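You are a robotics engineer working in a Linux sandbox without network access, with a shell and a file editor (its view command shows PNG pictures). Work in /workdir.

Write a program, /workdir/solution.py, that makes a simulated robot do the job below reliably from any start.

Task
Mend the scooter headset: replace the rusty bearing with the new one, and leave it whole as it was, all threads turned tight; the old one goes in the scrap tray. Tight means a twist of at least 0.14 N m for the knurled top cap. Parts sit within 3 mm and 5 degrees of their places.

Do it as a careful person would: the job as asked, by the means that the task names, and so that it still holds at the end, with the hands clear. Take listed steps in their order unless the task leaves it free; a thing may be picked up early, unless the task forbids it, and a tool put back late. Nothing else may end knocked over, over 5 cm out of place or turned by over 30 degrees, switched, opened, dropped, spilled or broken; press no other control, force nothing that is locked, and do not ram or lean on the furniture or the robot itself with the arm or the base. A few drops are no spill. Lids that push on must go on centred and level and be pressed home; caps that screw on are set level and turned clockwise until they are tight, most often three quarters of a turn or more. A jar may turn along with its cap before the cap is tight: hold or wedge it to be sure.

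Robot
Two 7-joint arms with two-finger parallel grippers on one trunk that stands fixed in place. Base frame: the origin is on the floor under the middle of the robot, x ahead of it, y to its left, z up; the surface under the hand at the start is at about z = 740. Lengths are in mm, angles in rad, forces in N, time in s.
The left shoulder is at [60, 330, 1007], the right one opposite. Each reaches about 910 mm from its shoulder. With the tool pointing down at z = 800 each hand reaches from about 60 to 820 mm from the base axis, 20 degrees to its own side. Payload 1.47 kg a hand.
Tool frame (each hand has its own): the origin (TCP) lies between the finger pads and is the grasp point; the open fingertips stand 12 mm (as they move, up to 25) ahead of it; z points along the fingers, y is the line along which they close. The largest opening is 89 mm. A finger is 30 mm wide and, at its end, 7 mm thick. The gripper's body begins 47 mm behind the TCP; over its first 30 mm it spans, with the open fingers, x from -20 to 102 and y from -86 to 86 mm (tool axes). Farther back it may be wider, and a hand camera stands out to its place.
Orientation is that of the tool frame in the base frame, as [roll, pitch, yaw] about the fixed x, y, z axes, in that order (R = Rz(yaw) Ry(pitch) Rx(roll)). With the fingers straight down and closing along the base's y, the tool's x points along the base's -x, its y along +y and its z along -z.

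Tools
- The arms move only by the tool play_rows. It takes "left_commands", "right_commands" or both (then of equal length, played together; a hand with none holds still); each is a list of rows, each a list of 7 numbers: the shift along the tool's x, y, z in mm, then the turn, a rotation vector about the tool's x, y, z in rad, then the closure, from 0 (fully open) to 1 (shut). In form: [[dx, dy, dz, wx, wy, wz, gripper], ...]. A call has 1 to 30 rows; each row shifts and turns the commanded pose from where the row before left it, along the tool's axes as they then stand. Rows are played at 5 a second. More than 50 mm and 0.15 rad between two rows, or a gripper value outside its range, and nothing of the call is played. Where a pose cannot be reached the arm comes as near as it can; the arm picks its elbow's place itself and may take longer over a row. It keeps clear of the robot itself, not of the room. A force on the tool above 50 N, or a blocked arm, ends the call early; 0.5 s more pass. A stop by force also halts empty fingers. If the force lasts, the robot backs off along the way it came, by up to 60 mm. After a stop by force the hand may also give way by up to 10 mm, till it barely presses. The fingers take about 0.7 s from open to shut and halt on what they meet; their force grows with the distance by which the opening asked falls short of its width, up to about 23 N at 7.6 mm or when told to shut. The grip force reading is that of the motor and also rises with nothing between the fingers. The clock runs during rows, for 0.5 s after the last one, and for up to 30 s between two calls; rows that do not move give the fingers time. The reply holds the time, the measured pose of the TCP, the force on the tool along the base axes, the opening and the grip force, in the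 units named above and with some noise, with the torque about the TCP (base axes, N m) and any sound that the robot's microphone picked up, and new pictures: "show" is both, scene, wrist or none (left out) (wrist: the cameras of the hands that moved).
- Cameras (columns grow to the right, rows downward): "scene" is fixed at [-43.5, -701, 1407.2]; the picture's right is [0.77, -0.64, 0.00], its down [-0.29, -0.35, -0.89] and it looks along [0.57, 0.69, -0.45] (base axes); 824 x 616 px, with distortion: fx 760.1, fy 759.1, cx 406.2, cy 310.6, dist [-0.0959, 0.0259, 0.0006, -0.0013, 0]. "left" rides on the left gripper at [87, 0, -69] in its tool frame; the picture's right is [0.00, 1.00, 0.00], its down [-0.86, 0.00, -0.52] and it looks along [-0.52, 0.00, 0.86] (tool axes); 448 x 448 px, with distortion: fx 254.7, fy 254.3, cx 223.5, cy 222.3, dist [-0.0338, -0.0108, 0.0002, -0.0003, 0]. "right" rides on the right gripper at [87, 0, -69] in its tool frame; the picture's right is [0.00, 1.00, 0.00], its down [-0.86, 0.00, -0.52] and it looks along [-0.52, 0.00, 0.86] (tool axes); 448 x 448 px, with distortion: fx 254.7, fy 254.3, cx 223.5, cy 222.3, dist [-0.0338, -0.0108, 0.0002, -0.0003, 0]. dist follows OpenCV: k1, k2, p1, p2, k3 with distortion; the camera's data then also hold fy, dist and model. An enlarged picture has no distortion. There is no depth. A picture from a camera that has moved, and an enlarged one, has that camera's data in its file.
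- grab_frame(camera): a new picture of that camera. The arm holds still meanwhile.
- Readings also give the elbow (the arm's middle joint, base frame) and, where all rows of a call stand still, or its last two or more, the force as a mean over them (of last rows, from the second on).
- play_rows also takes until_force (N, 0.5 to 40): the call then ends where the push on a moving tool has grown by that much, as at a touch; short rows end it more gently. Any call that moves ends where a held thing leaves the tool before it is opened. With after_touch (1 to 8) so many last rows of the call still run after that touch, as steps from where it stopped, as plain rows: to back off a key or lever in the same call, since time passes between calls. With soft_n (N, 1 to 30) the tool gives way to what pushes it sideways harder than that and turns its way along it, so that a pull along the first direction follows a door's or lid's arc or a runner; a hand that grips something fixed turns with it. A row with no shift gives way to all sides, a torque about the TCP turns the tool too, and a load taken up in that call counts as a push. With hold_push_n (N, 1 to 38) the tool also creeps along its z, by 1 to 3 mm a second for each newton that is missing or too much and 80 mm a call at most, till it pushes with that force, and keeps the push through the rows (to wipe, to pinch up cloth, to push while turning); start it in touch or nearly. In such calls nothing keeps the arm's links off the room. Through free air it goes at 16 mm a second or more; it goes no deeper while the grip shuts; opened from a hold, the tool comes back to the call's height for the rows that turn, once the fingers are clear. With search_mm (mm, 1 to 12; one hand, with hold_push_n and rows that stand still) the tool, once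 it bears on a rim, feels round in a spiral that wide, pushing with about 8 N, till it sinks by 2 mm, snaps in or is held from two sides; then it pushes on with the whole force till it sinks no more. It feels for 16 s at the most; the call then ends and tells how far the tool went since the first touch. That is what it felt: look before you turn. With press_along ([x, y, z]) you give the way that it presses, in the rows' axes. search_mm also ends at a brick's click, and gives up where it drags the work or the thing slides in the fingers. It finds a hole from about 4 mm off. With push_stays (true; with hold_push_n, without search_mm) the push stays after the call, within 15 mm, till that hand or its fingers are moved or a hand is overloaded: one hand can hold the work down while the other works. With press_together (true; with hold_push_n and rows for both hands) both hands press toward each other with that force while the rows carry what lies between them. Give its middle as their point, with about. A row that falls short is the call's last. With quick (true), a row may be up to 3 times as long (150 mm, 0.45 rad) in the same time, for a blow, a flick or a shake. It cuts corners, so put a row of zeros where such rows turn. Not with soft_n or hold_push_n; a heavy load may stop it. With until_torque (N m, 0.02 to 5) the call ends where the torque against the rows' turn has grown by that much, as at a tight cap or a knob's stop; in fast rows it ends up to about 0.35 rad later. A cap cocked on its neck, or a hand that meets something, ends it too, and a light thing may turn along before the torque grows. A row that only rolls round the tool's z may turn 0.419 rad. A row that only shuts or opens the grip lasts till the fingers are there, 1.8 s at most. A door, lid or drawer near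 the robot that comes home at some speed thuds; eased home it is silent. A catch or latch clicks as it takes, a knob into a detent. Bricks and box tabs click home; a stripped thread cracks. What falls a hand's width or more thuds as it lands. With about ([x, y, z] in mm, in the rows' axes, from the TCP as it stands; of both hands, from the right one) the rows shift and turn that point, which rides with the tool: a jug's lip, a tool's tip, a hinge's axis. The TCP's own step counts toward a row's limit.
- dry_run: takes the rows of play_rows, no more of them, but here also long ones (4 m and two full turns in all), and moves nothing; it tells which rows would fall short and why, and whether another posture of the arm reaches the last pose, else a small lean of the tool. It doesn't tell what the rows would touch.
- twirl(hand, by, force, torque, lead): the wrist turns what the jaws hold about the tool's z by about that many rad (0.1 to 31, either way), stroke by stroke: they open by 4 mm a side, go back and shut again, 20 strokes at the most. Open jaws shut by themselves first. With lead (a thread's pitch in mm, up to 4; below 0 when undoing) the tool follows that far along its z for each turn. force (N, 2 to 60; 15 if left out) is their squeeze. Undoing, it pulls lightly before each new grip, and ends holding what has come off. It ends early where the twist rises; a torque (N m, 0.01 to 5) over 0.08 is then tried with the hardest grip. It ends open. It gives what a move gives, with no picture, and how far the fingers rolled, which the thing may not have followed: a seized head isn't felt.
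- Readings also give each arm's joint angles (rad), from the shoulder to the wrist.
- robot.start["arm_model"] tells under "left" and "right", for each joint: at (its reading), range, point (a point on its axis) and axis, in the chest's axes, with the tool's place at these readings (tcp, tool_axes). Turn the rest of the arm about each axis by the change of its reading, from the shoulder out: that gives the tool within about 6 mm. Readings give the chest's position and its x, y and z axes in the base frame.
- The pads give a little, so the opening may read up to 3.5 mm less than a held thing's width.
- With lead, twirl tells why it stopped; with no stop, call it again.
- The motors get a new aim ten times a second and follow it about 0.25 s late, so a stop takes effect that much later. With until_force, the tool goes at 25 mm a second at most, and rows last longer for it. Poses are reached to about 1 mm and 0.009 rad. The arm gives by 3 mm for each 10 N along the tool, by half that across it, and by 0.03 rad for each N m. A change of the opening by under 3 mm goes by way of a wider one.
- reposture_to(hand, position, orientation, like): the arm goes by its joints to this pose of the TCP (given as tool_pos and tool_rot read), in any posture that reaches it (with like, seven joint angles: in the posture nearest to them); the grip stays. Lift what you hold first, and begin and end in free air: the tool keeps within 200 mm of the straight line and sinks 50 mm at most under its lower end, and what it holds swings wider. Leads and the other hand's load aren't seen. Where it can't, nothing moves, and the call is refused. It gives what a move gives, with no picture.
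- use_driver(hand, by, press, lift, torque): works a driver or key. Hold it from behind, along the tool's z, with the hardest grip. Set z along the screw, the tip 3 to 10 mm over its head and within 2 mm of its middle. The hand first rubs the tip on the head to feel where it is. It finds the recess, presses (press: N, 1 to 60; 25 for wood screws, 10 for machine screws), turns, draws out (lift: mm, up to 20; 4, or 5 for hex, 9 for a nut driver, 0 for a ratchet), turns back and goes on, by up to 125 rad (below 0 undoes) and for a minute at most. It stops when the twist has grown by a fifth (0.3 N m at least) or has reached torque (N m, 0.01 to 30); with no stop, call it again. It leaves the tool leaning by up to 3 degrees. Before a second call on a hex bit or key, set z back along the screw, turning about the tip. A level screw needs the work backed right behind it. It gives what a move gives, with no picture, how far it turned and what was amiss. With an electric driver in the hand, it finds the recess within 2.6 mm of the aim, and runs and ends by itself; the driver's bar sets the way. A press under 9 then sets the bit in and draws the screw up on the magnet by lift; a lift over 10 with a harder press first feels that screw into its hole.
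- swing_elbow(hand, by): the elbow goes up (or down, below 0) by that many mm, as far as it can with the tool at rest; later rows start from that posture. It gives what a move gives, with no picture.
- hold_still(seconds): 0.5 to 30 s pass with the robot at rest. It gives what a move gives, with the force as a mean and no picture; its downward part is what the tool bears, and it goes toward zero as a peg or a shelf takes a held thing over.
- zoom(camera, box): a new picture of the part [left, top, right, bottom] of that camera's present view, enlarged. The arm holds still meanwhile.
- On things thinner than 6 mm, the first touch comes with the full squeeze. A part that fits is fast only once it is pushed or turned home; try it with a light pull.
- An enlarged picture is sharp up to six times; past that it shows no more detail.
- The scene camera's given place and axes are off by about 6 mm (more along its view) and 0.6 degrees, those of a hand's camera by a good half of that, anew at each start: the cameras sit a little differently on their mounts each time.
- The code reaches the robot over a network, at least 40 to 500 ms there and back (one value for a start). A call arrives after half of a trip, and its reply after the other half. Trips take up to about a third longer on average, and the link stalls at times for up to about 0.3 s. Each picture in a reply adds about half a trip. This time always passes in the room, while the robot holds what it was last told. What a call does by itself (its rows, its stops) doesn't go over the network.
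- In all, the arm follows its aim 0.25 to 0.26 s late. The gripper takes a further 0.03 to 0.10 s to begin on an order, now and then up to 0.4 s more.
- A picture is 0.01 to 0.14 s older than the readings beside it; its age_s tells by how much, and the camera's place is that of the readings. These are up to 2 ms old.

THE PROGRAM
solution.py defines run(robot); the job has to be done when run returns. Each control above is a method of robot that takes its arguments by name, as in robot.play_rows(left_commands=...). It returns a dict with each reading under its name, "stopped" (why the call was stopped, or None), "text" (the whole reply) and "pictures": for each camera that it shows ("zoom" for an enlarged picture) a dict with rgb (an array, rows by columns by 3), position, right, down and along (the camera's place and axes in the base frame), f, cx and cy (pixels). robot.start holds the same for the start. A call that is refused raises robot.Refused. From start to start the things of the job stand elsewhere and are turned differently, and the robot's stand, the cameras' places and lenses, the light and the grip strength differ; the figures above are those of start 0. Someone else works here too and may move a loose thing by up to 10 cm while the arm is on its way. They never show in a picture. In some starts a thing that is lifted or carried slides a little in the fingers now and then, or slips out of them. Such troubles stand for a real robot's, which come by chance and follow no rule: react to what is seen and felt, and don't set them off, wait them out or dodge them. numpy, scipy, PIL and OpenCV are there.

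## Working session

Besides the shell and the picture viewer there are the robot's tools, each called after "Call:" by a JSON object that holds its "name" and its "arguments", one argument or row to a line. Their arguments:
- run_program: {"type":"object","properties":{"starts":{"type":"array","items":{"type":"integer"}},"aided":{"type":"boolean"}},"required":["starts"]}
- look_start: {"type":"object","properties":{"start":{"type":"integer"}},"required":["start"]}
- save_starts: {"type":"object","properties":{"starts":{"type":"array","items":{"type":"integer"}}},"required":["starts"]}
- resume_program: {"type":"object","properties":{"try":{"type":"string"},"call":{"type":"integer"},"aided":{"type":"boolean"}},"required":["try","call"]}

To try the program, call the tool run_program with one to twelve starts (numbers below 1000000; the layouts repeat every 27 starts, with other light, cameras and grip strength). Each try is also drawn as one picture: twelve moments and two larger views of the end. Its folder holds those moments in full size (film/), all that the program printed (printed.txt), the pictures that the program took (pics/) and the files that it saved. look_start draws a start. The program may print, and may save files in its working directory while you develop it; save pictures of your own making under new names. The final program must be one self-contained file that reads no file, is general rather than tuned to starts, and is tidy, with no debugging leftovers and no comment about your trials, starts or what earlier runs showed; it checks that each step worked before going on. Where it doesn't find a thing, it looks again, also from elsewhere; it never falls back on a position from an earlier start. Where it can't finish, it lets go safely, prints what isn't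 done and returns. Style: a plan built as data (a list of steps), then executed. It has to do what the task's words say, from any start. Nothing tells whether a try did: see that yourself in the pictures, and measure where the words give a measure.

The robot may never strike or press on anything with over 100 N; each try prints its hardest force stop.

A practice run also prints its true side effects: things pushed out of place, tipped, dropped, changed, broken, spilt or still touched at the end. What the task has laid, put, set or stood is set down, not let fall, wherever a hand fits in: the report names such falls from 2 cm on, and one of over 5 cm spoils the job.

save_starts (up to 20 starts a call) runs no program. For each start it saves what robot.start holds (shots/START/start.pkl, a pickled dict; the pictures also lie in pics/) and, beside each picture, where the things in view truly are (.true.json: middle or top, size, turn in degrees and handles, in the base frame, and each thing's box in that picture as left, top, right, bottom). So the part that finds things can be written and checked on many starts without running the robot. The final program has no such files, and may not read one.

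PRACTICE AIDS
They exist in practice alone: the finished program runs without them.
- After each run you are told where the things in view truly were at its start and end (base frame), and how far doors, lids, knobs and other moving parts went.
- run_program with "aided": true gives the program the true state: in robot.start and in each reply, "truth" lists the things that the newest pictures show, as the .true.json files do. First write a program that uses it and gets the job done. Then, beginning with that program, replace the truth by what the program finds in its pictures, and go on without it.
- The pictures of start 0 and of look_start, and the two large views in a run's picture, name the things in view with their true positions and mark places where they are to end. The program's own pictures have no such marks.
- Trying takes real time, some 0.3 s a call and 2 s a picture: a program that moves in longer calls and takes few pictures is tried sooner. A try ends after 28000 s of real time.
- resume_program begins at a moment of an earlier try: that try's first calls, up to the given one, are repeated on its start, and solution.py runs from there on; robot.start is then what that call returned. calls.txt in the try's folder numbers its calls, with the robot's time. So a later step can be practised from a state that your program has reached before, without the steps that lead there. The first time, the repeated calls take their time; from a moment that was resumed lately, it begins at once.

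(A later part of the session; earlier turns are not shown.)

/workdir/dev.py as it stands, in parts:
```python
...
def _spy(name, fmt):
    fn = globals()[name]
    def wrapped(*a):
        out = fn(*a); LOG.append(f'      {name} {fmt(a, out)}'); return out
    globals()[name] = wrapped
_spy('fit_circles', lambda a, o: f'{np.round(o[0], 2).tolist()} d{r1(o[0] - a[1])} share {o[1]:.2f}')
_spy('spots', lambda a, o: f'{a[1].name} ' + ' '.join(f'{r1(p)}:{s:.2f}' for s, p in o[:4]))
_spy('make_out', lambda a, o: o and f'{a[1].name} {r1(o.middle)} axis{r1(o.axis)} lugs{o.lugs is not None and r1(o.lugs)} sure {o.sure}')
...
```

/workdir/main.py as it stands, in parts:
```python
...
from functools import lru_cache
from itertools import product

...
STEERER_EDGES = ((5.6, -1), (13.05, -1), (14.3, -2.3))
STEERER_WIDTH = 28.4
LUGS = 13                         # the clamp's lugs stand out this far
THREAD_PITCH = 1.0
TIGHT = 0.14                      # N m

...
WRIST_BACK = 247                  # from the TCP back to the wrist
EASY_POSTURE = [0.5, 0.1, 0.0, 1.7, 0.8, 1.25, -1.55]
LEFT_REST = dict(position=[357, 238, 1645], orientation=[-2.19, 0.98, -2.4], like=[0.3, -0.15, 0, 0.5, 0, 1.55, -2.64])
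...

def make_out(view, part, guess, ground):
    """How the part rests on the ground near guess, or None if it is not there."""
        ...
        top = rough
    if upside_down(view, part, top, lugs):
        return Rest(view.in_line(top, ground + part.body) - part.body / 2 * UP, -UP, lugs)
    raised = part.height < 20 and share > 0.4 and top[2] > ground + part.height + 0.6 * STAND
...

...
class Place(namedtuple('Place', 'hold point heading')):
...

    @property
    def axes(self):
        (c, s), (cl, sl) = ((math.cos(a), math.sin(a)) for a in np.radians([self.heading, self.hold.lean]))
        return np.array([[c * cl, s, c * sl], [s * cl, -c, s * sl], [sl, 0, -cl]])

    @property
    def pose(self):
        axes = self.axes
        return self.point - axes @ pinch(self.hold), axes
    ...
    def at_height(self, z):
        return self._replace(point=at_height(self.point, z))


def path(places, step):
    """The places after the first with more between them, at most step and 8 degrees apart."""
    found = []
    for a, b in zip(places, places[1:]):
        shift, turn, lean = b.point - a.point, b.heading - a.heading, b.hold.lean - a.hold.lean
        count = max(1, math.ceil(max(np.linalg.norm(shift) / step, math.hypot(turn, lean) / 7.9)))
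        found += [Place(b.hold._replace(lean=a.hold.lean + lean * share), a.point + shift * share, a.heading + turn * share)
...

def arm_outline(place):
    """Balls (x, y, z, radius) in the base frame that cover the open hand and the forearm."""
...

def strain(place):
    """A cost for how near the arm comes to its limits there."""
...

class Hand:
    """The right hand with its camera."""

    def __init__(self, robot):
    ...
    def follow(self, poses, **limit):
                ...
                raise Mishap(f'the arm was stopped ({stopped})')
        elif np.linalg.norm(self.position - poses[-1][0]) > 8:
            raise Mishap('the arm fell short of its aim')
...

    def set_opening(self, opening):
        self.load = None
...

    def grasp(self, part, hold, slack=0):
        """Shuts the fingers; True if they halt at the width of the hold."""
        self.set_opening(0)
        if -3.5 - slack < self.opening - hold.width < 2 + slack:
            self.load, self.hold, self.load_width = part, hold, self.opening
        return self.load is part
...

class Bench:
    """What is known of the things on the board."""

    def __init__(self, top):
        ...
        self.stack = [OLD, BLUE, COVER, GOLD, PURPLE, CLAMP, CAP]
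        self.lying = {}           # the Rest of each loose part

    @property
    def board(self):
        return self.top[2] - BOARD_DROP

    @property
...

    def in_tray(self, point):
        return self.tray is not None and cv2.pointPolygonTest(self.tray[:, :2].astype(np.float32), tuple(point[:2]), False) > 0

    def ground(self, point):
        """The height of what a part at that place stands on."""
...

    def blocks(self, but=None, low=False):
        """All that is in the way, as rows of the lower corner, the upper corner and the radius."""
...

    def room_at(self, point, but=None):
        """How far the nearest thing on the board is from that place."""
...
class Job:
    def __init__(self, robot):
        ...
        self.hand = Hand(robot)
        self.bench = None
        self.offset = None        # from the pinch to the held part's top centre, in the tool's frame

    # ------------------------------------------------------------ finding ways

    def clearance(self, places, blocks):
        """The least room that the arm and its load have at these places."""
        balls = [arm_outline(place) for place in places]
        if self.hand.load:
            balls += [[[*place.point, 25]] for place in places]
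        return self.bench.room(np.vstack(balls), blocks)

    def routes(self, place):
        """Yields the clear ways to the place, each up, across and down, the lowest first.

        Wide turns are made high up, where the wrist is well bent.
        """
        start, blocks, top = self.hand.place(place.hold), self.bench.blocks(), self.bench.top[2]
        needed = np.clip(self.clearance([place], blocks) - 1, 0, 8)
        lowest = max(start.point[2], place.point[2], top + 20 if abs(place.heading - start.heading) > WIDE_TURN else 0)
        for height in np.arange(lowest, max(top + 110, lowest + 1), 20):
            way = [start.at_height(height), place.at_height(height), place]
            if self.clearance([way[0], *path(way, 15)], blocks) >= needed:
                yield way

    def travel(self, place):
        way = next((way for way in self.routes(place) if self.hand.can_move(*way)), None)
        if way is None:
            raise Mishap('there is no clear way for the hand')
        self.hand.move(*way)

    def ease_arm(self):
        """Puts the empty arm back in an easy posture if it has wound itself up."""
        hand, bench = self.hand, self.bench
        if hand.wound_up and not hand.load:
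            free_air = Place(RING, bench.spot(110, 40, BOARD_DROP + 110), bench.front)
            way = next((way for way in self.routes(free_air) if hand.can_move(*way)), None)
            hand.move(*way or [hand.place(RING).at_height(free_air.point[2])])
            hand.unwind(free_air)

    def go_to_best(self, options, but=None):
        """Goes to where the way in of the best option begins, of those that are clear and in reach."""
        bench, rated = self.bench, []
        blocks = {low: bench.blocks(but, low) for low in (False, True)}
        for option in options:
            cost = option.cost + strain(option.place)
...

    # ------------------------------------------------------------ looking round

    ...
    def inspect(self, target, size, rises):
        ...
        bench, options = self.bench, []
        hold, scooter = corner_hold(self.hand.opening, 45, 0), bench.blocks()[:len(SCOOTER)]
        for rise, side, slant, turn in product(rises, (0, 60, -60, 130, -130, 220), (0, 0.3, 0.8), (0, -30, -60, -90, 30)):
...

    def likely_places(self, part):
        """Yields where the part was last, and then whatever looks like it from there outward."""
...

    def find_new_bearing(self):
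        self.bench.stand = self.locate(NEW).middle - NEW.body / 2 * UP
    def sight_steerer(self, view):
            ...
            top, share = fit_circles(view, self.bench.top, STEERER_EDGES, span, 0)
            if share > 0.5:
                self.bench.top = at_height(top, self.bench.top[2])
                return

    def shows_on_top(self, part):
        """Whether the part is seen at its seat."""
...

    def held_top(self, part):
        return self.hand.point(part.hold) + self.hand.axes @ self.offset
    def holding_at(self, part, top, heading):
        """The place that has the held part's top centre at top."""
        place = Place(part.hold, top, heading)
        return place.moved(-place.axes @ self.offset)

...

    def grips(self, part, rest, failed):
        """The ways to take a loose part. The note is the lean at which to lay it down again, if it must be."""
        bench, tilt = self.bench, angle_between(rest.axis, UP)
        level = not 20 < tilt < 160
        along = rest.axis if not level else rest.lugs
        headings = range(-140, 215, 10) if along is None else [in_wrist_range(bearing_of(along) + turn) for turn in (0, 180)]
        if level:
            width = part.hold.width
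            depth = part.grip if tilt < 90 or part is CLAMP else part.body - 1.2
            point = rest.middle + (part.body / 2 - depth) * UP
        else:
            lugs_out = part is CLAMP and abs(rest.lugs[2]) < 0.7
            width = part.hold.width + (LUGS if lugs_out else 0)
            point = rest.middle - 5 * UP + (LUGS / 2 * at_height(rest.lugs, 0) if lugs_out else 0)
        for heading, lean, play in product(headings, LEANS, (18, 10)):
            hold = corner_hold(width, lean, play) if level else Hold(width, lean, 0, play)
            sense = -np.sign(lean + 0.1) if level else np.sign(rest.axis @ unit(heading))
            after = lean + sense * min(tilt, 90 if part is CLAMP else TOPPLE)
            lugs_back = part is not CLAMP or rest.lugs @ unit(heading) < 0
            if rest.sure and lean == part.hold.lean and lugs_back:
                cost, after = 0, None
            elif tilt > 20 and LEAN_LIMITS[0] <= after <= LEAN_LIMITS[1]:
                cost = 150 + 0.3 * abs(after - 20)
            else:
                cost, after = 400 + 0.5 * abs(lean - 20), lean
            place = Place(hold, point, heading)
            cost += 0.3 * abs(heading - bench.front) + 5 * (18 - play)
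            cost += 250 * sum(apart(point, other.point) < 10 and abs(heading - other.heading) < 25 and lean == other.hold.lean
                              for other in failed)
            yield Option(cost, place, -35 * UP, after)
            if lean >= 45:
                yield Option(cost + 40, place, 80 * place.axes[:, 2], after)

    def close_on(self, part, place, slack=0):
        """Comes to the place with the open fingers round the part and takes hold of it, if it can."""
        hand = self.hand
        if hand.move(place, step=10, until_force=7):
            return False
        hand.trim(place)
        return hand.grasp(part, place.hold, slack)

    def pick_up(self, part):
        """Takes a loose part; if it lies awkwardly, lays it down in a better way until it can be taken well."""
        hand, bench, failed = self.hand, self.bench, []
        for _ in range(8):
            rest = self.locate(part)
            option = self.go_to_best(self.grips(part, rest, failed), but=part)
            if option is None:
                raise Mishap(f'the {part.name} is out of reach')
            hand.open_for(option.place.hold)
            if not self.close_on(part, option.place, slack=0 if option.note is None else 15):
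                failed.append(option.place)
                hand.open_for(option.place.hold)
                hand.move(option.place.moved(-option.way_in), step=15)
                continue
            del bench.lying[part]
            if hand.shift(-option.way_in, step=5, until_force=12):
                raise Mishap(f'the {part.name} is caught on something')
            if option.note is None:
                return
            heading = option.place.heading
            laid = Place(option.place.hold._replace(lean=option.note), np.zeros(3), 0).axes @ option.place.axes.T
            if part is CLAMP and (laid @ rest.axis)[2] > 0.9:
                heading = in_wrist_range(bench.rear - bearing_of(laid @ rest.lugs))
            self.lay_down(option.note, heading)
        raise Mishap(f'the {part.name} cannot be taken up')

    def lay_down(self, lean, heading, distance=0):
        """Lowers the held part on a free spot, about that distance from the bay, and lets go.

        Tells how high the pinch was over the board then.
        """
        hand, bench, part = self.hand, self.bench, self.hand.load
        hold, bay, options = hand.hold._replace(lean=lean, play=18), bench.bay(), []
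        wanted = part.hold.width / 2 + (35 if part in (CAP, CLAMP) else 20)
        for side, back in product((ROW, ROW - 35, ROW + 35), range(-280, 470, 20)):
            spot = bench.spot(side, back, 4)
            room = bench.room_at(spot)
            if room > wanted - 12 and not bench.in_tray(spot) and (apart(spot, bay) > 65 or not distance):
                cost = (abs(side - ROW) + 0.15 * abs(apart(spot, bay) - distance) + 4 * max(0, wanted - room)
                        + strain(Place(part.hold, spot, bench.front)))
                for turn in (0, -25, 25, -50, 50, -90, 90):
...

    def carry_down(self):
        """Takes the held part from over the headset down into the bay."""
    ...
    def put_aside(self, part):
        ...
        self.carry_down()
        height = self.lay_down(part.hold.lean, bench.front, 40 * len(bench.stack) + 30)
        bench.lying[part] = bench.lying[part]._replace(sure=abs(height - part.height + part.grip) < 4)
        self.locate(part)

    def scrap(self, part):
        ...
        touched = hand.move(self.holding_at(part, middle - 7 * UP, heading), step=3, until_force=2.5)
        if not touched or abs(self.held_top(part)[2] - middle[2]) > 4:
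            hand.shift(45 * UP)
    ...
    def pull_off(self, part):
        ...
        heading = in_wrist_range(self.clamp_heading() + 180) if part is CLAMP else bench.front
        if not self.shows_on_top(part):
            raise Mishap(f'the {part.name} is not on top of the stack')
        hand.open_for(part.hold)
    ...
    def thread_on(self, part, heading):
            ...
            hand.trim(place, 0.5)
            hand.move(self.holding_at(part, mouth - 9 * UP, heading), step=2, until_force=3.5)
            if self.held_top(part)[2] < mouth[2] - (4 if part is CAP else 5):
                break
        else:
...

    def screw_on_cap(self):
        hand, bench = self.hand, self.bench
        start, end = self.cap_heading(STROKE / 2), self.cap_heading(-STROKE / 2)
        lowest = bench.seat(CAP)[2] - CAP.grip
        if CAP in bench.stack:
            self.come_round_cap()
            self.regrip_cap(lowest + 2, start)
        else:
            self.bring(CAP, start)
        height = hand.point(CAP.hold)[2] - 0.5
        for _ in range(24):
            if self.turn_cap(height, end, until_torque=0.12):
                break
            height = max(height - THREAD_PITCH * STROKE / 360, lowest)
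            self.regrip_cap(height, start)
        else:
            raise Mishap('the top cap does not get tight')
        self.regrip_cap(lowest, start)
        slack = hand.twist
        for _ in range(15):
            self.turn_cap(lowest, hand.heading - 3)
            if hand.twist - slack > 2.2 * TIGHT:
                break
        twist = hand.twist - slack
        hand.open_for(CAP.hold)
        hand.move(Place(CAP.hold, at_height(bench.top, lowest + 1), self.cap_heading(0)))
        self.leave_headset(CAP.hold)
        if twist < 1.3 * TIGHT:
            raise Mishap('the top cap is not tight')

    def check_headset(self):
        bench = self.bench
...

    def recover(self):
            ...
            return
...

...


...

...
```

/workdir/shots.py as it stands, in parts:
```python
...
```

```bash
cd /workdir && for r in runs/023_* ; do echo -n "$(grep -c 'turn_cap<unscrew' $r/log.txt)/$(grep 'turn_cap<screw_on' $r/log.txt | grep -c until_torque) "; done; echo; python3 - <<'E'
import pickle
d=pickle.load(open('/workdir/shots/0/start.pkl','rb'))
print({k:v for k,v in d['arm_model']['right'].items()}, d['chest position'], d['chest axes'])
E
cat > t17.py <<'E'
from t14 import *
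from shots import sheet
items=[]
for r,i,s,T in cases([p.split('/')[1] for p in sorted(glob.glob('runs/021_*'))]):
    if 'likely' in s['tag'] and i%11==0 and len(items)<12:
        v=View(s['pic'],s['mount']); c=v.position+v.axes[:,2]*(760-v.position[2])/v.axes[2,2]; im=s['pic']['rgb'].copy()
        for part,col in ((COVER,(255,0,255)),(OLD,(255,255,0)),(NEW,(0,255,0))):
            for p in patches(v,part,at_height(c,765),230):
                cv2.circle(im,tuple(int(x) for x in v.pixels(p)),{COVER:14,OLD:11,NEW:8}[part],col,2)
        items.append((f'{r} {i}',im))
sheet(items,'view/a.png',4,400)
E
python3 t17.py
```

```text
13/12 13/12 13/12 13/12 13/12 13/12 13/12 13/12 13/12 13/12 13/12 13/12 
{'at': [0.61488, -0.14992, 0.02618, 1.50727, 0.00401, 1.78408, -2.50001], 'range': [[-3.05433, 3.05433], [-2.02458, 2.05949], [-3.05433, 3.05433], [-0.05236, 3.15905], [-3.05433, 3.05433], [-1.65806, 3.10669], [-3.05433, 3.05433]], 'point': [[60.0, -330.0, 0.0], [60.0, -330.0, 0.0], [24.2, -355.2, 289.7], [65.8, -324.2, 297.6], [320.7, -133.5, 445.8], [320.7, -133.5, 445.8], [381.6, -88.0, 348.8]], 'axis': [[0.0, 0.0, 1.0], [-0.5768, 0.8169, 0.0], [-0.122, -0.0862, 0.9888], [-0.5978, 0.8017, -0.0039], [0.783, 0.5849, 0.2118], [-0.5984, 0.8012, -0.0001], [0.0001, 0.0, -1.0]], 'slides': [False, False, False, False, False, False, False], 'tcp': [381.6, -88.0, 199.0], 'tool_axes': [[-1.0, 0.0, -0.0001], [0.0, 1.0, 0.0], [0.0001, 0.0, -1.0]]} [-0.1, -0.0, 1006.7] [[1.0, 0.0, 0.0], [0.0, 1.0, 0.0], [0.0, 0.0, 1.0]]
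```

View /workdir/view/a.png

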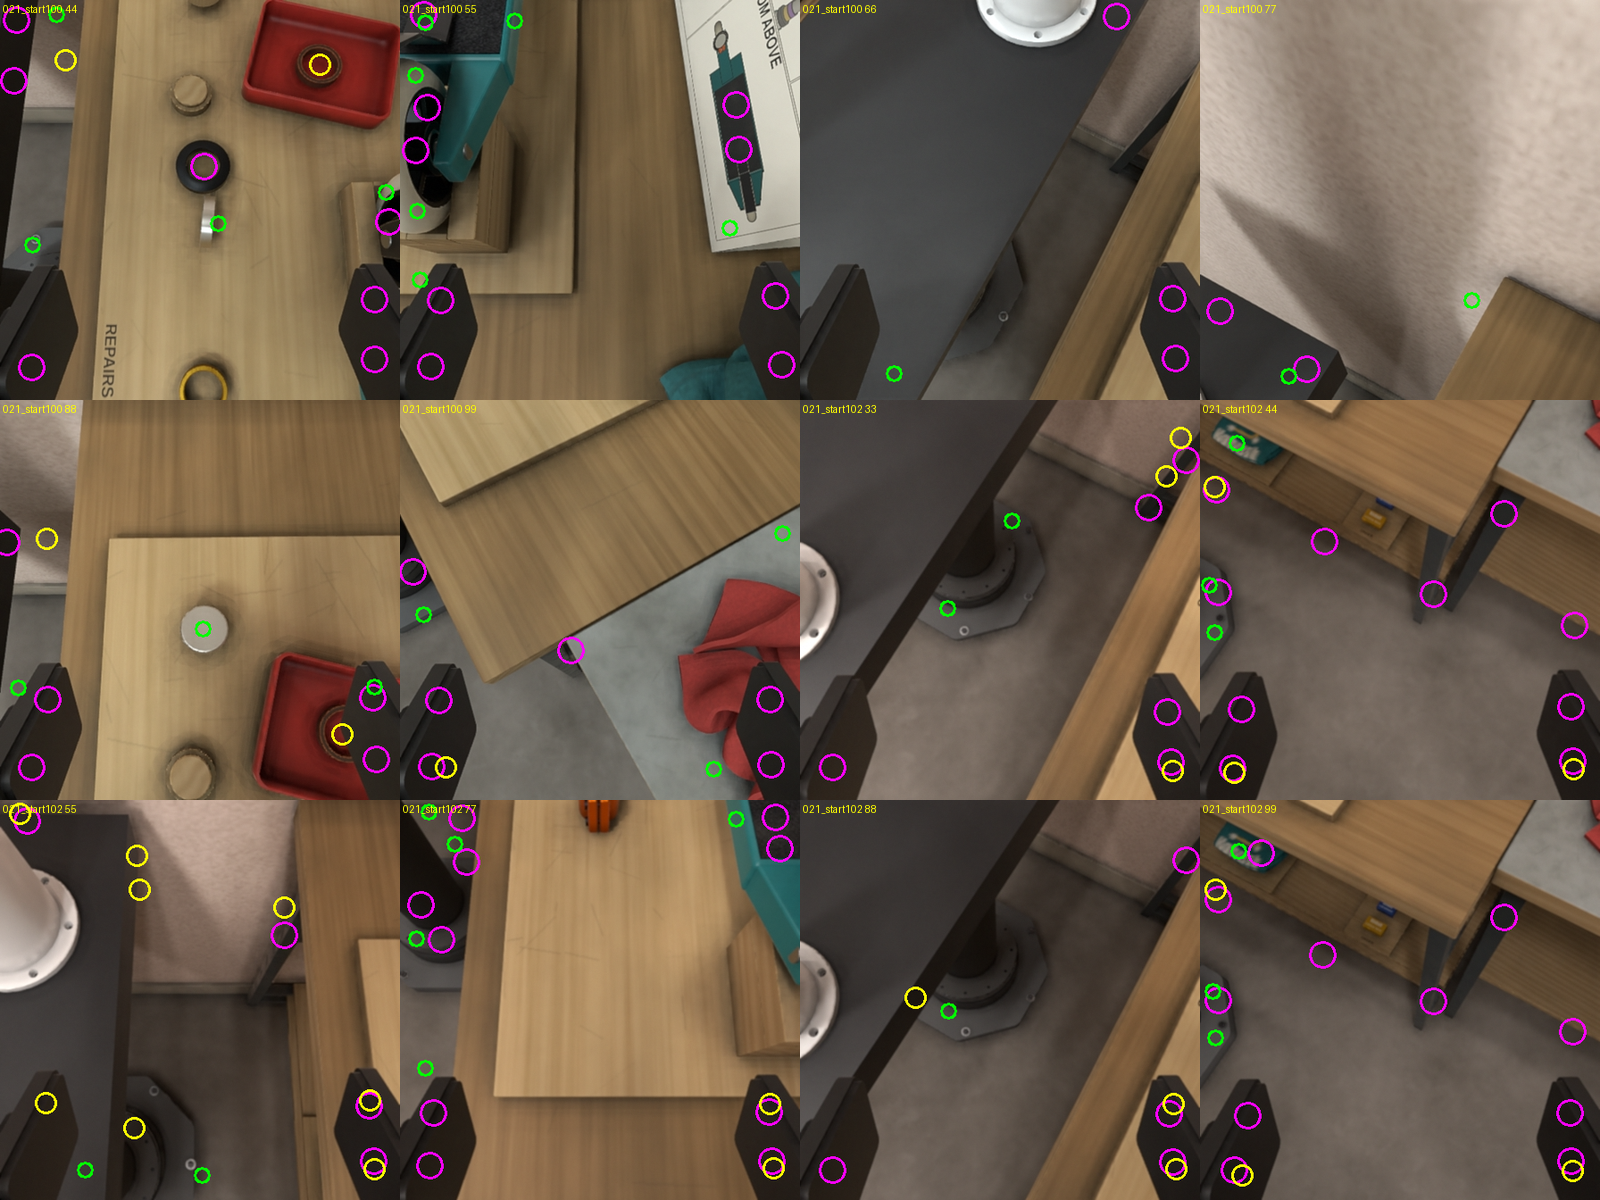

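```bash
cd /workdir && cp main.py main_v4_pre.py && python3 - <<'E'
s=open('main.py').read()
def rep(a,b,n=1):
    global s
    assert s.count(a)==n,(s.count(a),a)
    s=s.replace(a,b)
def between(a,b,new):
    global s
    i=s.index(a); j=s.index(b,i); s=s[:i]+new+s[j:]

rep("""STEERER_WIDTH = 28.4
""","""STEERER_WIDTH = 28.4
BORE_EDGE = ((14.6, 0),)          # the lower end of the clamp's bore
""")

# ---- moving: outline and arm model
between("def arm_outline(place):","def strain(place):",'''def hand_balls(place):
    """Balls (x, y, z, radius) in the base frame that cover the open hand."""
    position, axes = place.pose
    balls = hand_outline(round(min(place.hold.width + place.hold.play, OPEN)))
    return np.column_stack([position + balls[:, :3] @ axes.T, balls[:, 3]])


def underside(balls):
    return (balls[:, 2] - balls[:, 3]).min()


''')
rep('''class Hand:
    """The right hand with its camera."""
''','''class Arm:
    """A model of the right arm, to foresee where its joints go as it follows the hand."""

    def __init__(self, start):
        model, chest = start['arm_model']['right'], np.array(start['chest axes'])
        self.readings, self.limits = np.array(model['at']), np.array(model['range']) + (0.03, -0.03)
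        self.limits[3] = ELBOW_RANGE
        self.points = start['chest position'] + np.array([*model['point'], model['tcp']]) @ chest
        self.axes, self.tool = np.array(model['axis']) @ chest, (model['tool_axes'] @ chest).T

    def bent(self, joints):
        """The places of the joints and the TCP, the joints' axes and the tool's axes."""
        turns = Rotation.from_rotvec(self.axes * (joints - self.readings)[:, None]).as_matrix()
        turns = np.array(list(accumulate(turns, np.matmul)))
        links, axes = (np.einsum('nij,nj->ni', turns, ways) for ways in (np.diff(self.points, axis=0), self.axes))
        return np.cumsum([self.points[0], *links], axis=0), axes, turns[-1] @ self.tool

    def forearm(self, joints, places):
        """Balls that cover the forearm on its way through the places; None if a joint comes to its end.

        The joints change as little as they can from one place to the next.
        """
        low, high = np.minimum(self.limits[:, 0], joints - 0.02), np.maximum(self.limits[:, 1], joints + 0.02)
        balls = []
        for position, tool in (place.pose for place in places):
            for _ in range(8):
                points, axes, now = self.bent(joints)
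                miss = np.append((position - points[-1]) / 300, Rotation.from_matrix(tool @ now.T).as_rotvec())
                if np.linalg.norm(miss) < 0.01:
                    break
                rates = np.hstack([np.cross(axes, points[-1] - points[:-1]) / 300, axes])
                step = rates @ np.linalg.solve(rates.T @ rates + 1e-4 * np.eye(6), miss)
                joints = joints + step / max(1, np.abs(step).max() / 0.3)
            if np.linalg.norm(miss) > 0.01 or np.any((joints < low) | (joints > high)):
                return None
            balls += [[*point, 55] for point in np.linspace(points[3], points[5], 5)[:-1]]
        return np.array(balls)


class Hand:
    """The right hand with its camera."""
''')
rep("from itertools import product","from itertools import accumulate, product")
rep("""EASY_POSTURE = [""","""ELBOW_RANGE = (0.3, 2.95)         # rad
EASY_POSTURE = [""")
rep('''    @property
    def wound_up(self):
        joints = self.state['right_joint angles']
        return abs(joints[2]) > 0.7 or abs(joints[4]) > 2.1 or joints[5] < -0.3
''','''    @property
    def joints(self):
        return np.array(self.state['right_joint angles'], float)

    @property
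    def wound_up(self):
        return abs(self.joints[2]) > 0.7 or abs(self.joints[4]) > 2.1 or self.joints[5] < -0.3
''')
rep("poses[-1][0]) > 8:","poses[-1][0]) > 15:")
rep('''    def grasp(self, part, hold, slack=0):
        """Shuts the fingers; True if they halt at the width of the hold."""
        self.set_opening(0)
        if -3.5 - slack < self.opening - hold.width < 2 + slack:
''','''    def grasp(self, part, hold, slack=0):
        """Shuts the fingers; True if they halt at the width of the hold."""
        self.set_opening(0)
        if max(hold.width - 3.5 - slack, 4) < self.opening < hold.width + 1.5 + (slack if part is CLAMP else 0):
''')

# ---- bench
rep("""        self.lying = {}           # the Rest of each loose part
""","""        self.lying = {}           # the Rest of each loose part
        self.fallen = set()       # the parts that have slipped and may have turned over
        self.strokes = 0          # how many strokes the cap has been screwed in by
""")
between("    def in_tray(self, point):","    def ground(self, point):",'''    def in_tray(self, point, margin=0):
        if self.tray is None:
            return False
        return cv2.pointPolygonTest(self.tray[:, :2].astype(np.float32), tuple(point[:2]), True) > margin

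''')
rep("""            return self.top[2]
        on_board""","""            return self.top[2] + (CLAMP.seat if CLAMP in self.stack else -10)
        on_board""")
between("    def blocks(self, but=None, low=False):","    def room_at(self",'''    def post(self, top, radius):
        side, back, height = self.local(top)
        return (side, side), (back, back), (-BOARD_THICK, height), radius

    def fixtures(self, low=False):
        """The blocks that the hand must never touch; the board is one of them if the hand is to go beside it."""
        headset = self.post(self.seat(CAP) if CAP in self.stack else self.top, 20)
        board = (BOARD_SIDES, BOARD_ENDS, (-BOARD_THICK, 0), 0)
        return block_table([*SCOOTER, *OUT_OF_BOUNDS, headset, *[board] * low])

    def clutter(self, but=None):
        """The blocks of the small things on the board."""
        blocks = [] if self.stand is None else [self.post(self.stand, 18)]
        if self.tray is not None:
            blocks += [self.post(point, 2) for ends in zip(self.tray, np.roll(self.tray, 1, axis=0))
                       for point in np.linspace(*ends, 12, endpoint=False)]
        for part, rest in self.lying.items():
            if part is not but:
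                level = abs(rest.axis[2]) > 0.9
                top = rest.middle + (part.body / 2 if level else 20) * UP
                blocks.append(self.post(top, part.hold.width / 2 if level else 26))
                if rest.lugs is not None:
                    blocks.append(self.post(top + 24 * at_height(rest.lugs, 0), 12))
        return block_table(blocks)

    def blocks(self, but=None):
        return np.vstack([self.fixtures(), self.clutter(but)])

    def room(self, balls, blocks):
        """The least room between the balls and the blocks."""
        centres = self.local(balls[:, :3])[:, None]
        gaps = np.maximum(np.maximum(blocks[:, :3] - centres, centres - blocks[:, 3:6]), 0)
        sideways = np.maximum(np.hypot(gaps[..., 0], gaps[..., 1]) - blocks[:, 6], 0)
        return (np.hypot(sideways, gaps[..., 2]) - balls[:, 3:]).min(initial=1000)

''')
rep('''class Bench:
''','''def block_table(blocks):
    """The blocks as rows of the lower corner, the upper corner and the radius."""
    return np.array([[*np.array(spans).T.ravel(), radius] for *spans, radius in blocks]).reshape(-1, 7)


class Bench:
''')

# ---- ways
rep("""        self.bench = None
        self.offset = None        # from the pinch to the held part's top centre, in the tool's frame
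""","""        self.arm = Arm(robot.start)
        self.bench = None
        self.offset = None        # from the pinch to the held part's top centre, in the tool's frame
        self.lean = None          # the lean at which the held part is upright
""")
between("    def clearance(self, places, blocks):","    # ------------------------------------------------------------ looking round",'''    def clearance(self, places, blocks):
        """The least room that the hand and its load have at these places."""
        balls = [hand_balls(place) for place in places]
        if self.hand.load:
            balls += [[[*place.point, 25]] for place in places]
        return self.bench.room(np.vstack(balls), blocks)

    def arm_follows(self, places, blocks):
        """Whether the arm gets through the places, clear of the blocks and of the robot itself."""
        hand, bench = self.hand, self.bench
        balls = self.arm.forearm(hand.joints, path([hand.place(places[0].hold), *places], 30))
        if balls is None or underside(balls) < bench.board + 10:
            return False
        return bench.room(balls, blocks) >= min(10, bench.room(balls[:4], blocks) - 3) and hand.can_move(*places)

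    def route(self, place, way_in=np.zeros(3)):
        """A clear way to where the way in to the place begins: up, across and down, as low as can be; or None.

        Wide turns are made high up, where the wrist is well bent, and with the tool upright if need be.
        """
        start, end = self.hand.place(place.hold), place.moved(-way_in)
        blocks, top = self.bench.blocks(), self.bench.top[2]
        needed = np.clip(self.clearance([end], blocks) - 1, 0, 8)
        lowest = max(start.point[2], end.point[2], top + 20 if abs(end.heading - start.heading) > WIDE_TURN else 0)
        heights = sorted({lowest, *(z for z in (*(lowest + np.array([20, 50, 110])), *(top + np.array([20, 60, 100])))
                                    if lowest < z <= top + 100)})
        ways = [[start.at_height(z), end.at_height(z), end] for z in heights]
        ways += [[start.moved(25 * UP), start.leaning(10).at_height(z), end.leaning(10).at_height(z),
                  end.moved(25 * UP), end] for z in heights if z > max(start.point[2], end.point[2]) + 60]
        for way in ways:
            if self.clearance([way[0], *path(way, 15)], blocks) >= needed and self.arm_follows([*way, place], blocks):
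                return way
        return None

    def travel(self, place):
        way = self.route(place)
        if way is None:
            self.ease_arm(always=True)
            way = self.route(place)
        if way is None:
            raise Mishap('there is no clear way for the hand')
        self.hand.move(*way)

    def ease_arm(self, always=False):
        """Puts the empty arm back in an easy posture if it has wound itself up."""
        hand, bench = self.hand, self.bench
        if (always or hand.wound_up) and not hand.load:
            free_air, here = Place(RING, bench.spot(110, 40, BOARD_DROP + 110), bench.front), hand.place(RING)
            aims = [free_air, *[place.at_height(free_air.point[2] - lower) for lower in (0, 60, 120)
                                for place in (here, here.leaning(10))]]
            way = next(filter(None, map(self.route, aims)), None)
            if way:
                hand.move(*way)
            elif here.point[2] < bench.top[2] - 100:
                hand.shift((bench.top[2] - here.point[2]) * UP, step=15, until_force=15)
            hand.unwind(free_air)

    def drawback(self, option, fixtures, clutter):
        """The cost of an option with that of straining the arm and of crowding things; infinite if it can't be."""
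        bench, place = self.bench, option.place
        cost = strain(place)
        if cost > 250 or underside(hand_balls(place)[FINGER_BALLS:]) < bench.board + 2:
            return math.inf
        sweep = [place.moved(-share * option.way_in) for share in (0, 0.2, 0.5, 1)]
        balls = np.vstack([hand_balls(step) for step in (*sweep, place._replace(hold=place.hold._replace(play=0)))])
        room = bench.room(balls[:-len(balls) // 5], fixtures[bool(bench.ground(place.point) < bench.board)])
        spare = bench.room(balls, clutter)
        if room < 1 or spare < -4:
            return math.inf
        return option.cost + cost + 6 * max(0, 10 - min(room, spare)) + 100 * max(0, 1 - spare)

    def go_to_best(self, options, but=None):
        """Goes to where the way in of the best option begins, of those that are clear and in reach; tells which."""
        fixtures, clutter = [self.bench.fixtures(low) for low in (False, True)], self.bench.clutter(but)
        rated, barred = [(self.drawback(option, fixtures, clutter), option) for option in options], []
        for cost, option in sorted(rated, key=lambda entry: entry[0]):
            if cost == math.inf or len(barred) > 40:
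                break
            if not any(option.place.resembles(other.place, 50) and np.allclose(option.way_in, other.way_in, atol=15)
                       for other in barred):
                way = self.route(option.place, option.way_in)
                if way:
                    self.hand.move(*way)
                    return option
                barred.append(option)
        return None

''')
rep('''        return self._replace(point=at_height(self.point, z))
''','''        return self._replace(point=at_height(self.point, z))

    def leaning(self, lean):
        return self._replace(hold=self.hold._replace(lean=lean))

    def resembles(self, other, within):
        return (np.linalg.norm(self.point - other.point) < within and abs(self.heading - other.heading) < 22
                and self.hold.lean == other.hold.lean)
''')
rep("bench.blocks()[:len(SCOOTER)]","block_table(SCOOTER)")

# ---- seeking
between("    def likely_places(self, part):","    def find_new_bearing(self):",'''    def strays(self, view, part, spot):
        """The places in a wide picture where a ring might stand on its rim."""
        fingers = view.pixels(hand_balls(self.hand.place(Hold(OPEN, 0, 0, 0)))[:FINGER_BALLS, :3])
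        return [place for place in patches(view, part, spot + part.hold.width / 2 * UP, 230)
                if np.linalg.norm(fingers - view.pixels(place), axis=1).min() > 0.15 * view.focal[0]
                and self.bench.ground(place) >= self.bench.board and self.bench.room_at(place, part) > 0]

    def likely_places(self, part):
        """Yields where the part was last, then whatever looks like it from there outward, then what might be it."""
        bench, doubtful = self.bench, []
        tried = [rest.middle for other, rest in bench.lying.items() if other is not part and part is CAP]
        sweep = [bench.spot(side, back) for side in (ROW, -110) for back in range(-530, 700, 240)]
        last = bench.lying[part].middle if part in bench.lying else bench.spot(ROW, 0)
        sweep.sort(key=lambda spot: apart(spot, last))
        if part in bench.lying:
            yield last
            sweep.insert(0, at_height(last, bench.board))
        for spot in sweep:
            view = self.inspect(spot, 340, (170, 260, 350))
            if view is None:
                continue
            for guess in spots(view, part, spot + min(part.height, 22) * UP, 230)[:3]:
                if all(apart(guess, other) > 20 for other in tried):
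                    tried.append(guess)
                    yield guess
            if part not in (CAP, CLAMP):
                doubtful += [place for place in self.strays(view, part, spot)
                             if all(apart(place, other) > 20 for other in doubtful)]
        yield from sorted(doubtful, key=lambda place: apart(place, last))[:10]
        if part in bench.fallen:
            yield bench.top

    def locate(self, part):
        """Finds out where and how a loose part lies."""
        bench = self.bench
        self.ease_arm()
        self.hand.set_opening(OPEN)
        for guess in self.likely_places(part):
            for _ in range(3):
                ground = bench.ground(guess)
                view = self.inspect(at_height(guess, ground + part.height), 100, (40, 100, 180, 270))
                rest = view and make_out(view, part, at_height(guess, ground + part.height), ground,
                                         may_be_over=part in bench.fallen)
                if rest is None:
                    break
                if apart(rest.middle, guess) < 9 and bench.ground(rest.middle) == ground:
                    bench.lying[part] = rest
                    return rest
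                guess = rest.middle
        raise Mishap(f'the {part.name} is not to be found')

''')
rep('''def make_out(view, part, guess, ground):''','''def make_out(view, part, guess, ground, may_be_over):''')
rep("    if upside_down(view, part, top, lugs):\n","    if may_be_over and upside_down(view, part, top, lugs):\n")
rep("            if share > 0.5:\n                self.bench.top","            if share > 0.55:\n                self.bench.top")

between("    def shows_on_top(self, part):","    def held_top(self, part):",'''    def look_at_headset(self, part):
        """A picture of the steerer's top and of the part's seat."""
        bench = self.bench
        if part is CAP:
            self.travel(Place(RING, bench.seat(CAP) + 30 * UP, bench.front))
            return self.hand.look_at(bench.seat(CAP), 85)
        self.travel(Place(RING, bench.top + 50 * unit(bench.rear) + 30 * UP, bench.front))
        view = self.hand.look_at((bench.seat(part) + bench.top) / 2, 90)
        self.sight_steerer(view)
        return view

    def seated(self, part, view):
        """Whether the picture shows the part at its seat."""
        bench = self.bench
        if part is CAP:
            top, share = fit_circles(view, bench.seat(CAP), CAP.edges, 4, 8)
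            bare_clamp = view.sample(view.likeness(ANY_ORANGE), (bench.seat(CLAMP) + 17.5 * AROUND)[None]).mean()
            return share > 0.3 and apart(top, bench.top) < 3 and bare_clamp < 0.2
        near_side = unit(bench.rear + np.arange(-60, 61, 5.0))
        face = bench.seat(part) + np.linspace(part.band[0] + 0.7, part.band[1] - 0.7, 4)[:, None, None] * near_side
        return view.sample(view.likeness(part.colour), face).mean() > 0.4

    def see_in_hand(self, part):
        """Measures how the part sits in the fingers."""
        hand = self.hand
        now = hand.place(part.hold)
        view = hand.look_at(now.point + part.grip * UP, 85)
        top, share = fit_circles(view, now.point + part.grip * UP, part.edges, 6, 8)
        if share < 0.3:
            raise Mishap(f'the {part.name} does not sit right in the fingers')
        self.offset, self.lean = (top - now.point) @ hand.axes, part.hold.lean
        if part is CLAMP:
            foot, share = fit_circles(view, top - CLAMP.height * UP, BORE_EDGE, 7, 0)
            if share > 0.45:
                self.lean = now.hold.lean - math.degrees(math.atan2((foot - top) @ unit(now.heading), CLAMP.height))
        return view

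''')
rep('''        """The place that has the held part's top centre at top."""
        place = Place(part.hold, top, heading)
''','''        """The place that has the held part upright, with its top centre at top."""
        place = Place(part.hold, top, heading).leaning(self.lean)
''')
rep("        if not self.shows_on_top(part):\n","        if not self.seated(part, self.look_at_headset(part)):\n",2)

# ---- loose parts
between("    def grips(self, part, rest, failed):","    def close_on(self",'''    def grips(self, part, rest, failed):
        """The ways to take a loose part. The note is the lean at which to lay it down again, if it must be."""
        bench, tilt = self.bench, angle_between(rest.axis, UP)
        level = not 20 < tilt < 160
        along = rest.lugs if level else rest.axis
        ways = np.arange(0, 360, 10) if along is None else bearing_of(along) + np.arange(0, 360, 180 if part is CAP else 90)
        for heading, lean, play in product(in_wrist_range(ways), LEANS, (18, 10)):
            across = unit(heading + 90)
            by_ends = abs(rest.axis @ across) > 0.5
            by_lugs = part is CLAMP and abs(rest.lugs @ across) > 0.7
            width = part.body if by_ends else part.hold.width + LUGS * by_lugs
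            point = rest.middle + (LUGS / 2 * at_height(rest.lugs, 0) if by_lugs else 0)
            if level:
                depth = part.grip if tilt < 90 or part is CLAMP else part.body - 1.2
                place = Place(corner_hold(width, lean, play), point + (part.body / 2 - depth) * UP, heading)
            else:
                height = max(point[2] - 5, bench.ground(point) + 2 + 15 * math.sin(math.radians(abs(lean))))
                place = Place(Hold(width, lean, 0, play), at_height(point, height), heading)
            sense = -np.sign(lean + 0.1) if level else np.sign(rest.axis @ unit(heading))
            after = lean + sense * min(tilt, 90 if part is CLAMP else TOPPLE)
            if rest.sure and lean == part.hold.lean and (part is not CLAMP or rest.lugs @ unit(heading) < -0.7):
                cost, after = 0, None
            elif tilt > 20 and not by_ends and LEAN_LIMITS[0] <= after <= LEAN_LIMITS[1]:
                cost = 150 + 0.3 * abs(after - 20) + 40 * by_lugs
            else:
                cost, after = 400 + 0.5 * abs(lean - 20) + 40 * by_lugs, lean
            cost += 0.3 * abs(heading - bench.front) + 5 * (18 - play)
            cost += 250 * sum(place.resembles(other, 15) for other in failed)
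            yield Option(cost, place, -35 * UP, after)
            if lean >= 45:
                yield Option(cost + 40, place, 80 * place.axes[:, 2], after)

    def laying_heading(self, part, rest, place, lean):
        """The heading at which a part that was taken at that place comes to lie handily at that lean."""
        turn = Place(place.hold, place.point, 0).leaning(lean).axes @ place.axes.T
        if abs((turn @ rest.axis)[2]) < 0.5:
            return self.bench.front + wrap(-2 * bearing_of(turn @ rest.axis) - 20) / 2 + 10
        if part is CLAMP:
            return in_wrist_range(self.bench.rear - bearing_of(turn @ rest.lugs))
        return place.heading

''')
between("    def pick_up(self, part):","    def carry_down(self):",'''    def pick_up(self, part):
        """Takes a loose part; if it lies awkwardly, lays it down in a better way until it can be taken well."""
        hand, bench, failed = self.hand, self.bench, []
        for _ in range(10):
            rest = self.locate(part)
            option = self.go_to_best(self.grips(part, rest, failed), but=part)
            if option is None:
                self.ease_arm(always=True)
                option = self.go_to_best(self.grips(part, rest, failed), but=part)
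            if option is None:
                raise Mishap(f'the {part.name} is out of reach')
            hand.open_for(option.place.hold)
            if not self.close_on(part, option.place, slack=0 if option.note is None else 15):
                failed.append(option.place)
                hand.open_for(option.place.hold)
                hand.move(option.place.moved(-option.way_in), step=15)
                continue
            del bench.lying[part]
            if hand.shift(-option.way_in, step=5, until_force=12):
                raise Mishap(f'the {part.name} is caught on something')
            if option.note is None:
                return
            self.lay_down(option.note, self.laying_heading(part, rest, option.place, option.note))
        raise Mishap(f'the {part.name} cannot be taken up')

    def berths(self, lean, heading, distance):
        """The ways to lay the held part on a free spot, about that distance from the bay."""
        bench, part, bay = self.bench, self.hand.load, self.bench.bay()
        wanted = part.hold.width / 2 + (35 if part in (CAP, CLAMP) else 20)
        for side, back in product((ROW, ROW - 35, ROW + 35), range(-280, 470, 20)):
            spot = bench.spot(side, back)
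            room = bench.room_at(spot)
            if room < wanted - 12 or bench.in_tray(spot) or distance and apart(spot, bay) < 65:
                continue
            cost = (abs(side - ROW) + 0.15 * abs(apart(spot, bay) - distance) + 4 * max(0, wanted - room)
                    + strain(Place(part.hold, spot, bench.front)))
            for turn in (0, -25, 25, -50, 50, -90, 90, -130, 130, 180):
                place = Place(self.hand.hold._replace(lean=lean, play=18), spot, in_wrist_range(heading + turn))
                balls = hand_balls(place)
                lowest = min(underside(balls[:FINGER_BALLS]) - 0.5, underside(balls[FINGER_BALLS:]) - 3)
                rise = bench.board - lowest
                yield Option(cost + 0.5 * abs(turn), place.moved(rise * UP), (rise - 50) * UP)

    def lay_down(self, lean, heading, distance=0):
        """Lowers the held part on a free spot, at that lean and heading if that can be, and lets go."""
        hand, bench, part = self.hand, self.bench, self.hand.load
        now = hand.place(hand.hold)
        option = (self.go_to_best(self.berths(lean, heading, distance))
                  or self.go_to_best(self.berths(now.hold.lean, now.heading, 0)))
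        if option is None and now.point[2] > bench.board + 100:
            raise Mishap(f'there is no room for the {part.name}')
        hand.move(option.place if option else now.at_height(bench.ground(now.point)), step=3, until_force=2.5)
        bench.lying[part] = Rest(hand.point(hand.hold))
        hand.set_opening(hand.opening + 18)
        hand.shift(45 * UP, step=15)

''')
rep('''        height = self.lay_down(part.hold.lean, bench.front, 40 * len(bench.stack) + 30)
        bench.lying[part] = bench.lying[part]._replace(sure=abs(height - part.height + part.grip) < 4)
''','''        self.lay_down(part.hold.lean, bench.front, 40 * len(bench.stack) + 30)
''')
rep('''        hand, bench = self.hand, self.bench
        self.take(part)
        for _ in range(4):
''','''        hand, bench = self.hand, self.bench
        if part in bench.lying and bench.in_tray(self.locate(part).middle, 15):
            self.find_tray()
            if bench.in_tray(bench.lying[part].middle, 15):
                return
        self.take(part)
        for _ in range(4):
''')
rep("""        if not touched or abs(self.held_top(part)[2] - middle[2]) > 4:""","""        if not touched or self.held_top(part)[2] > middle[2] + 12:""")

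# ---- the stack
rep('''            hand.move(self.holding_at(part, mouth - 9 * UP, heading), step=2, until_force=3.5)
            if self.held_top(part)[2] < mouth[2] - (4 if part is CAP else 5):
''','''            entry = 4 if part is CAP else 10
            hand.move(self.holding_at(part, mouth - (entry + 5) * UP, heading), step=2, until_force=3.5)
            if self.held_top(part)[2] < mouth[2] - entry:
''')

# ---- the cap
between("    def screw_on_cap(self):","    def check_headset(self):",'''    def screw_on_cap(self):
        hand, bench = self.hand, self.bench
        start, end = self.cap_heading(STROKE / 2), self.cap_heading(-STROKE / 2)
        lowest = bench.seat(CAP)[2] - CAP.grip
        if CAP in bench.stack:
            self.come_round_cap()
            self.regrip_cap(lowest + 2, start)
        else:
            self.bring(CAP, start)
            bench.strokes = 0
        height = hand.point(CAP.hold)[2] - 0.5
        for _ in range(24):
            if self.turn_cap(height, end, until_torque=0.12) and bench.strokes:
                break
            bench.strokes += 1
            height = max(height - THREAD_PITCH * STROKE / 360, lowest)
            self.regrip_cap(height, start)
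        else:
            raise Mishap('the top cap does not get tight')
        self.regrip_cap(lowest, start)
        slack = hand.steady_twist()
        for _ in range(15):
            self.turn_cap(lowest, hand.heading - 3)
            if hand.twist - slack > 2.2 * TIGHT:
                break
        twist = hand.steady_twist() - slack
        hand.open_for(CAP.hold)
        hand.move(Place(CAP.hold, at_height(bench.top, lowest + 1), self.cap_heading(0)))
        self.leave_headset(CAP.hold)
        if twist < 1.3 * TIGHT:
            raise Mishap('the top cap is not tight')
        if bench.strokes * STROKE < LEAST_TURN:
            self.put_aside(CAP)
            raise Mishap('the top cap jammed before it was down')

''')
rep("""TIGHT = 0.14 ""","""LEAST_TURN = 600                  # a cap that is tight after less than this is cocked
TIGHT = 0.14 """)
rep('''    def set_opening(self, opening):''','''    def steady_twist(self):
        """The twist as a mean of several readings."""
        readings = [self.twist]
        for _ in range(2):
            self.play(self.still(1))
            readings.append(self.twist)
        return np.mean(readings)

    def set_opening(self, opening):''')

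# ---- recovery
between("    def recover(self):","    def withdraw(self):",'''    def recover(self):
        """Gets the hand empty and clear of the work, and notes where the part in hand has ended."""
        hand, bench = self.hand, self.bench
        if bench is None:
            return
        hand.play(hand.still(3))
        part, point = hand.load or hand.lost, hand.point(hand.hold)
        at_headset = apart(point, bench.top) < 20
        on_steerer = at_headset and abs(hand.opening - STEERER_WIDTH) < 2 and point[2] < bench.top[2] + 1
        if hand.lost:
            bench.fallen.add(part)
            if hand.closure == 1 and hand.opening > 4 and not on_steerer:
                hand.load, hand.load_width, hand.lost = part, hand.opening, None
        if hand.load and (not at_headset or self.lift_off(part, hand.hold)):
            self.carry_down()
            self.lay_down(hand.hold.lean, bench.front)
            return
        hand.lost = part
        if at_headset:
            self.leave_headset(corner_hold(COVER.hold.width, hand.hold.lean))
        else:
            hand.set_opening(max(hand.opening, hand.hold.width + hand.hold.play))
            if point[2] < bench.top[2]:
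                hand.shift(30 * UP, step=5, until_force=10)
        if part:
            self.note_loss(part, point)

    def note_loss(self, part, point):
        """Looks whether a part that left the fingers at that point is on the headset."""
        bench = self.bench
        self.hand.lost = None
        bench.stack = [other for other in bench.stack if other is not part]
        bench.lying[part] = Rest(at_height(point, bench.board + part.height / 2))
        view = self.look_at_headset(part)
        if self.seated(part, view):
            bench.stack.append(part)
            del bench.lying[part]
        elif spots(view, part, bench.top + min(part.height, 20) * UP, 15):
            bench.lying[part] = Rest(bench.top)

''')
open('main.py','w').write(s)
d=open('dev.py').read()
d=d.replace("' '.join(f'{r1(p)}:{s:.2f}' for s, p in o[:4])","' '.join(f'{r1(p)}' for p in o[:4])").replace("def wrapped(*a):\n        out = fn(*a)","def wrapped(*a, **k):\n        out = fn(*a, **k)")
open('dev.py','w').write(d)
E
python3 -c "import main" && wc -l main.py
```

```text
1599 main.py
```

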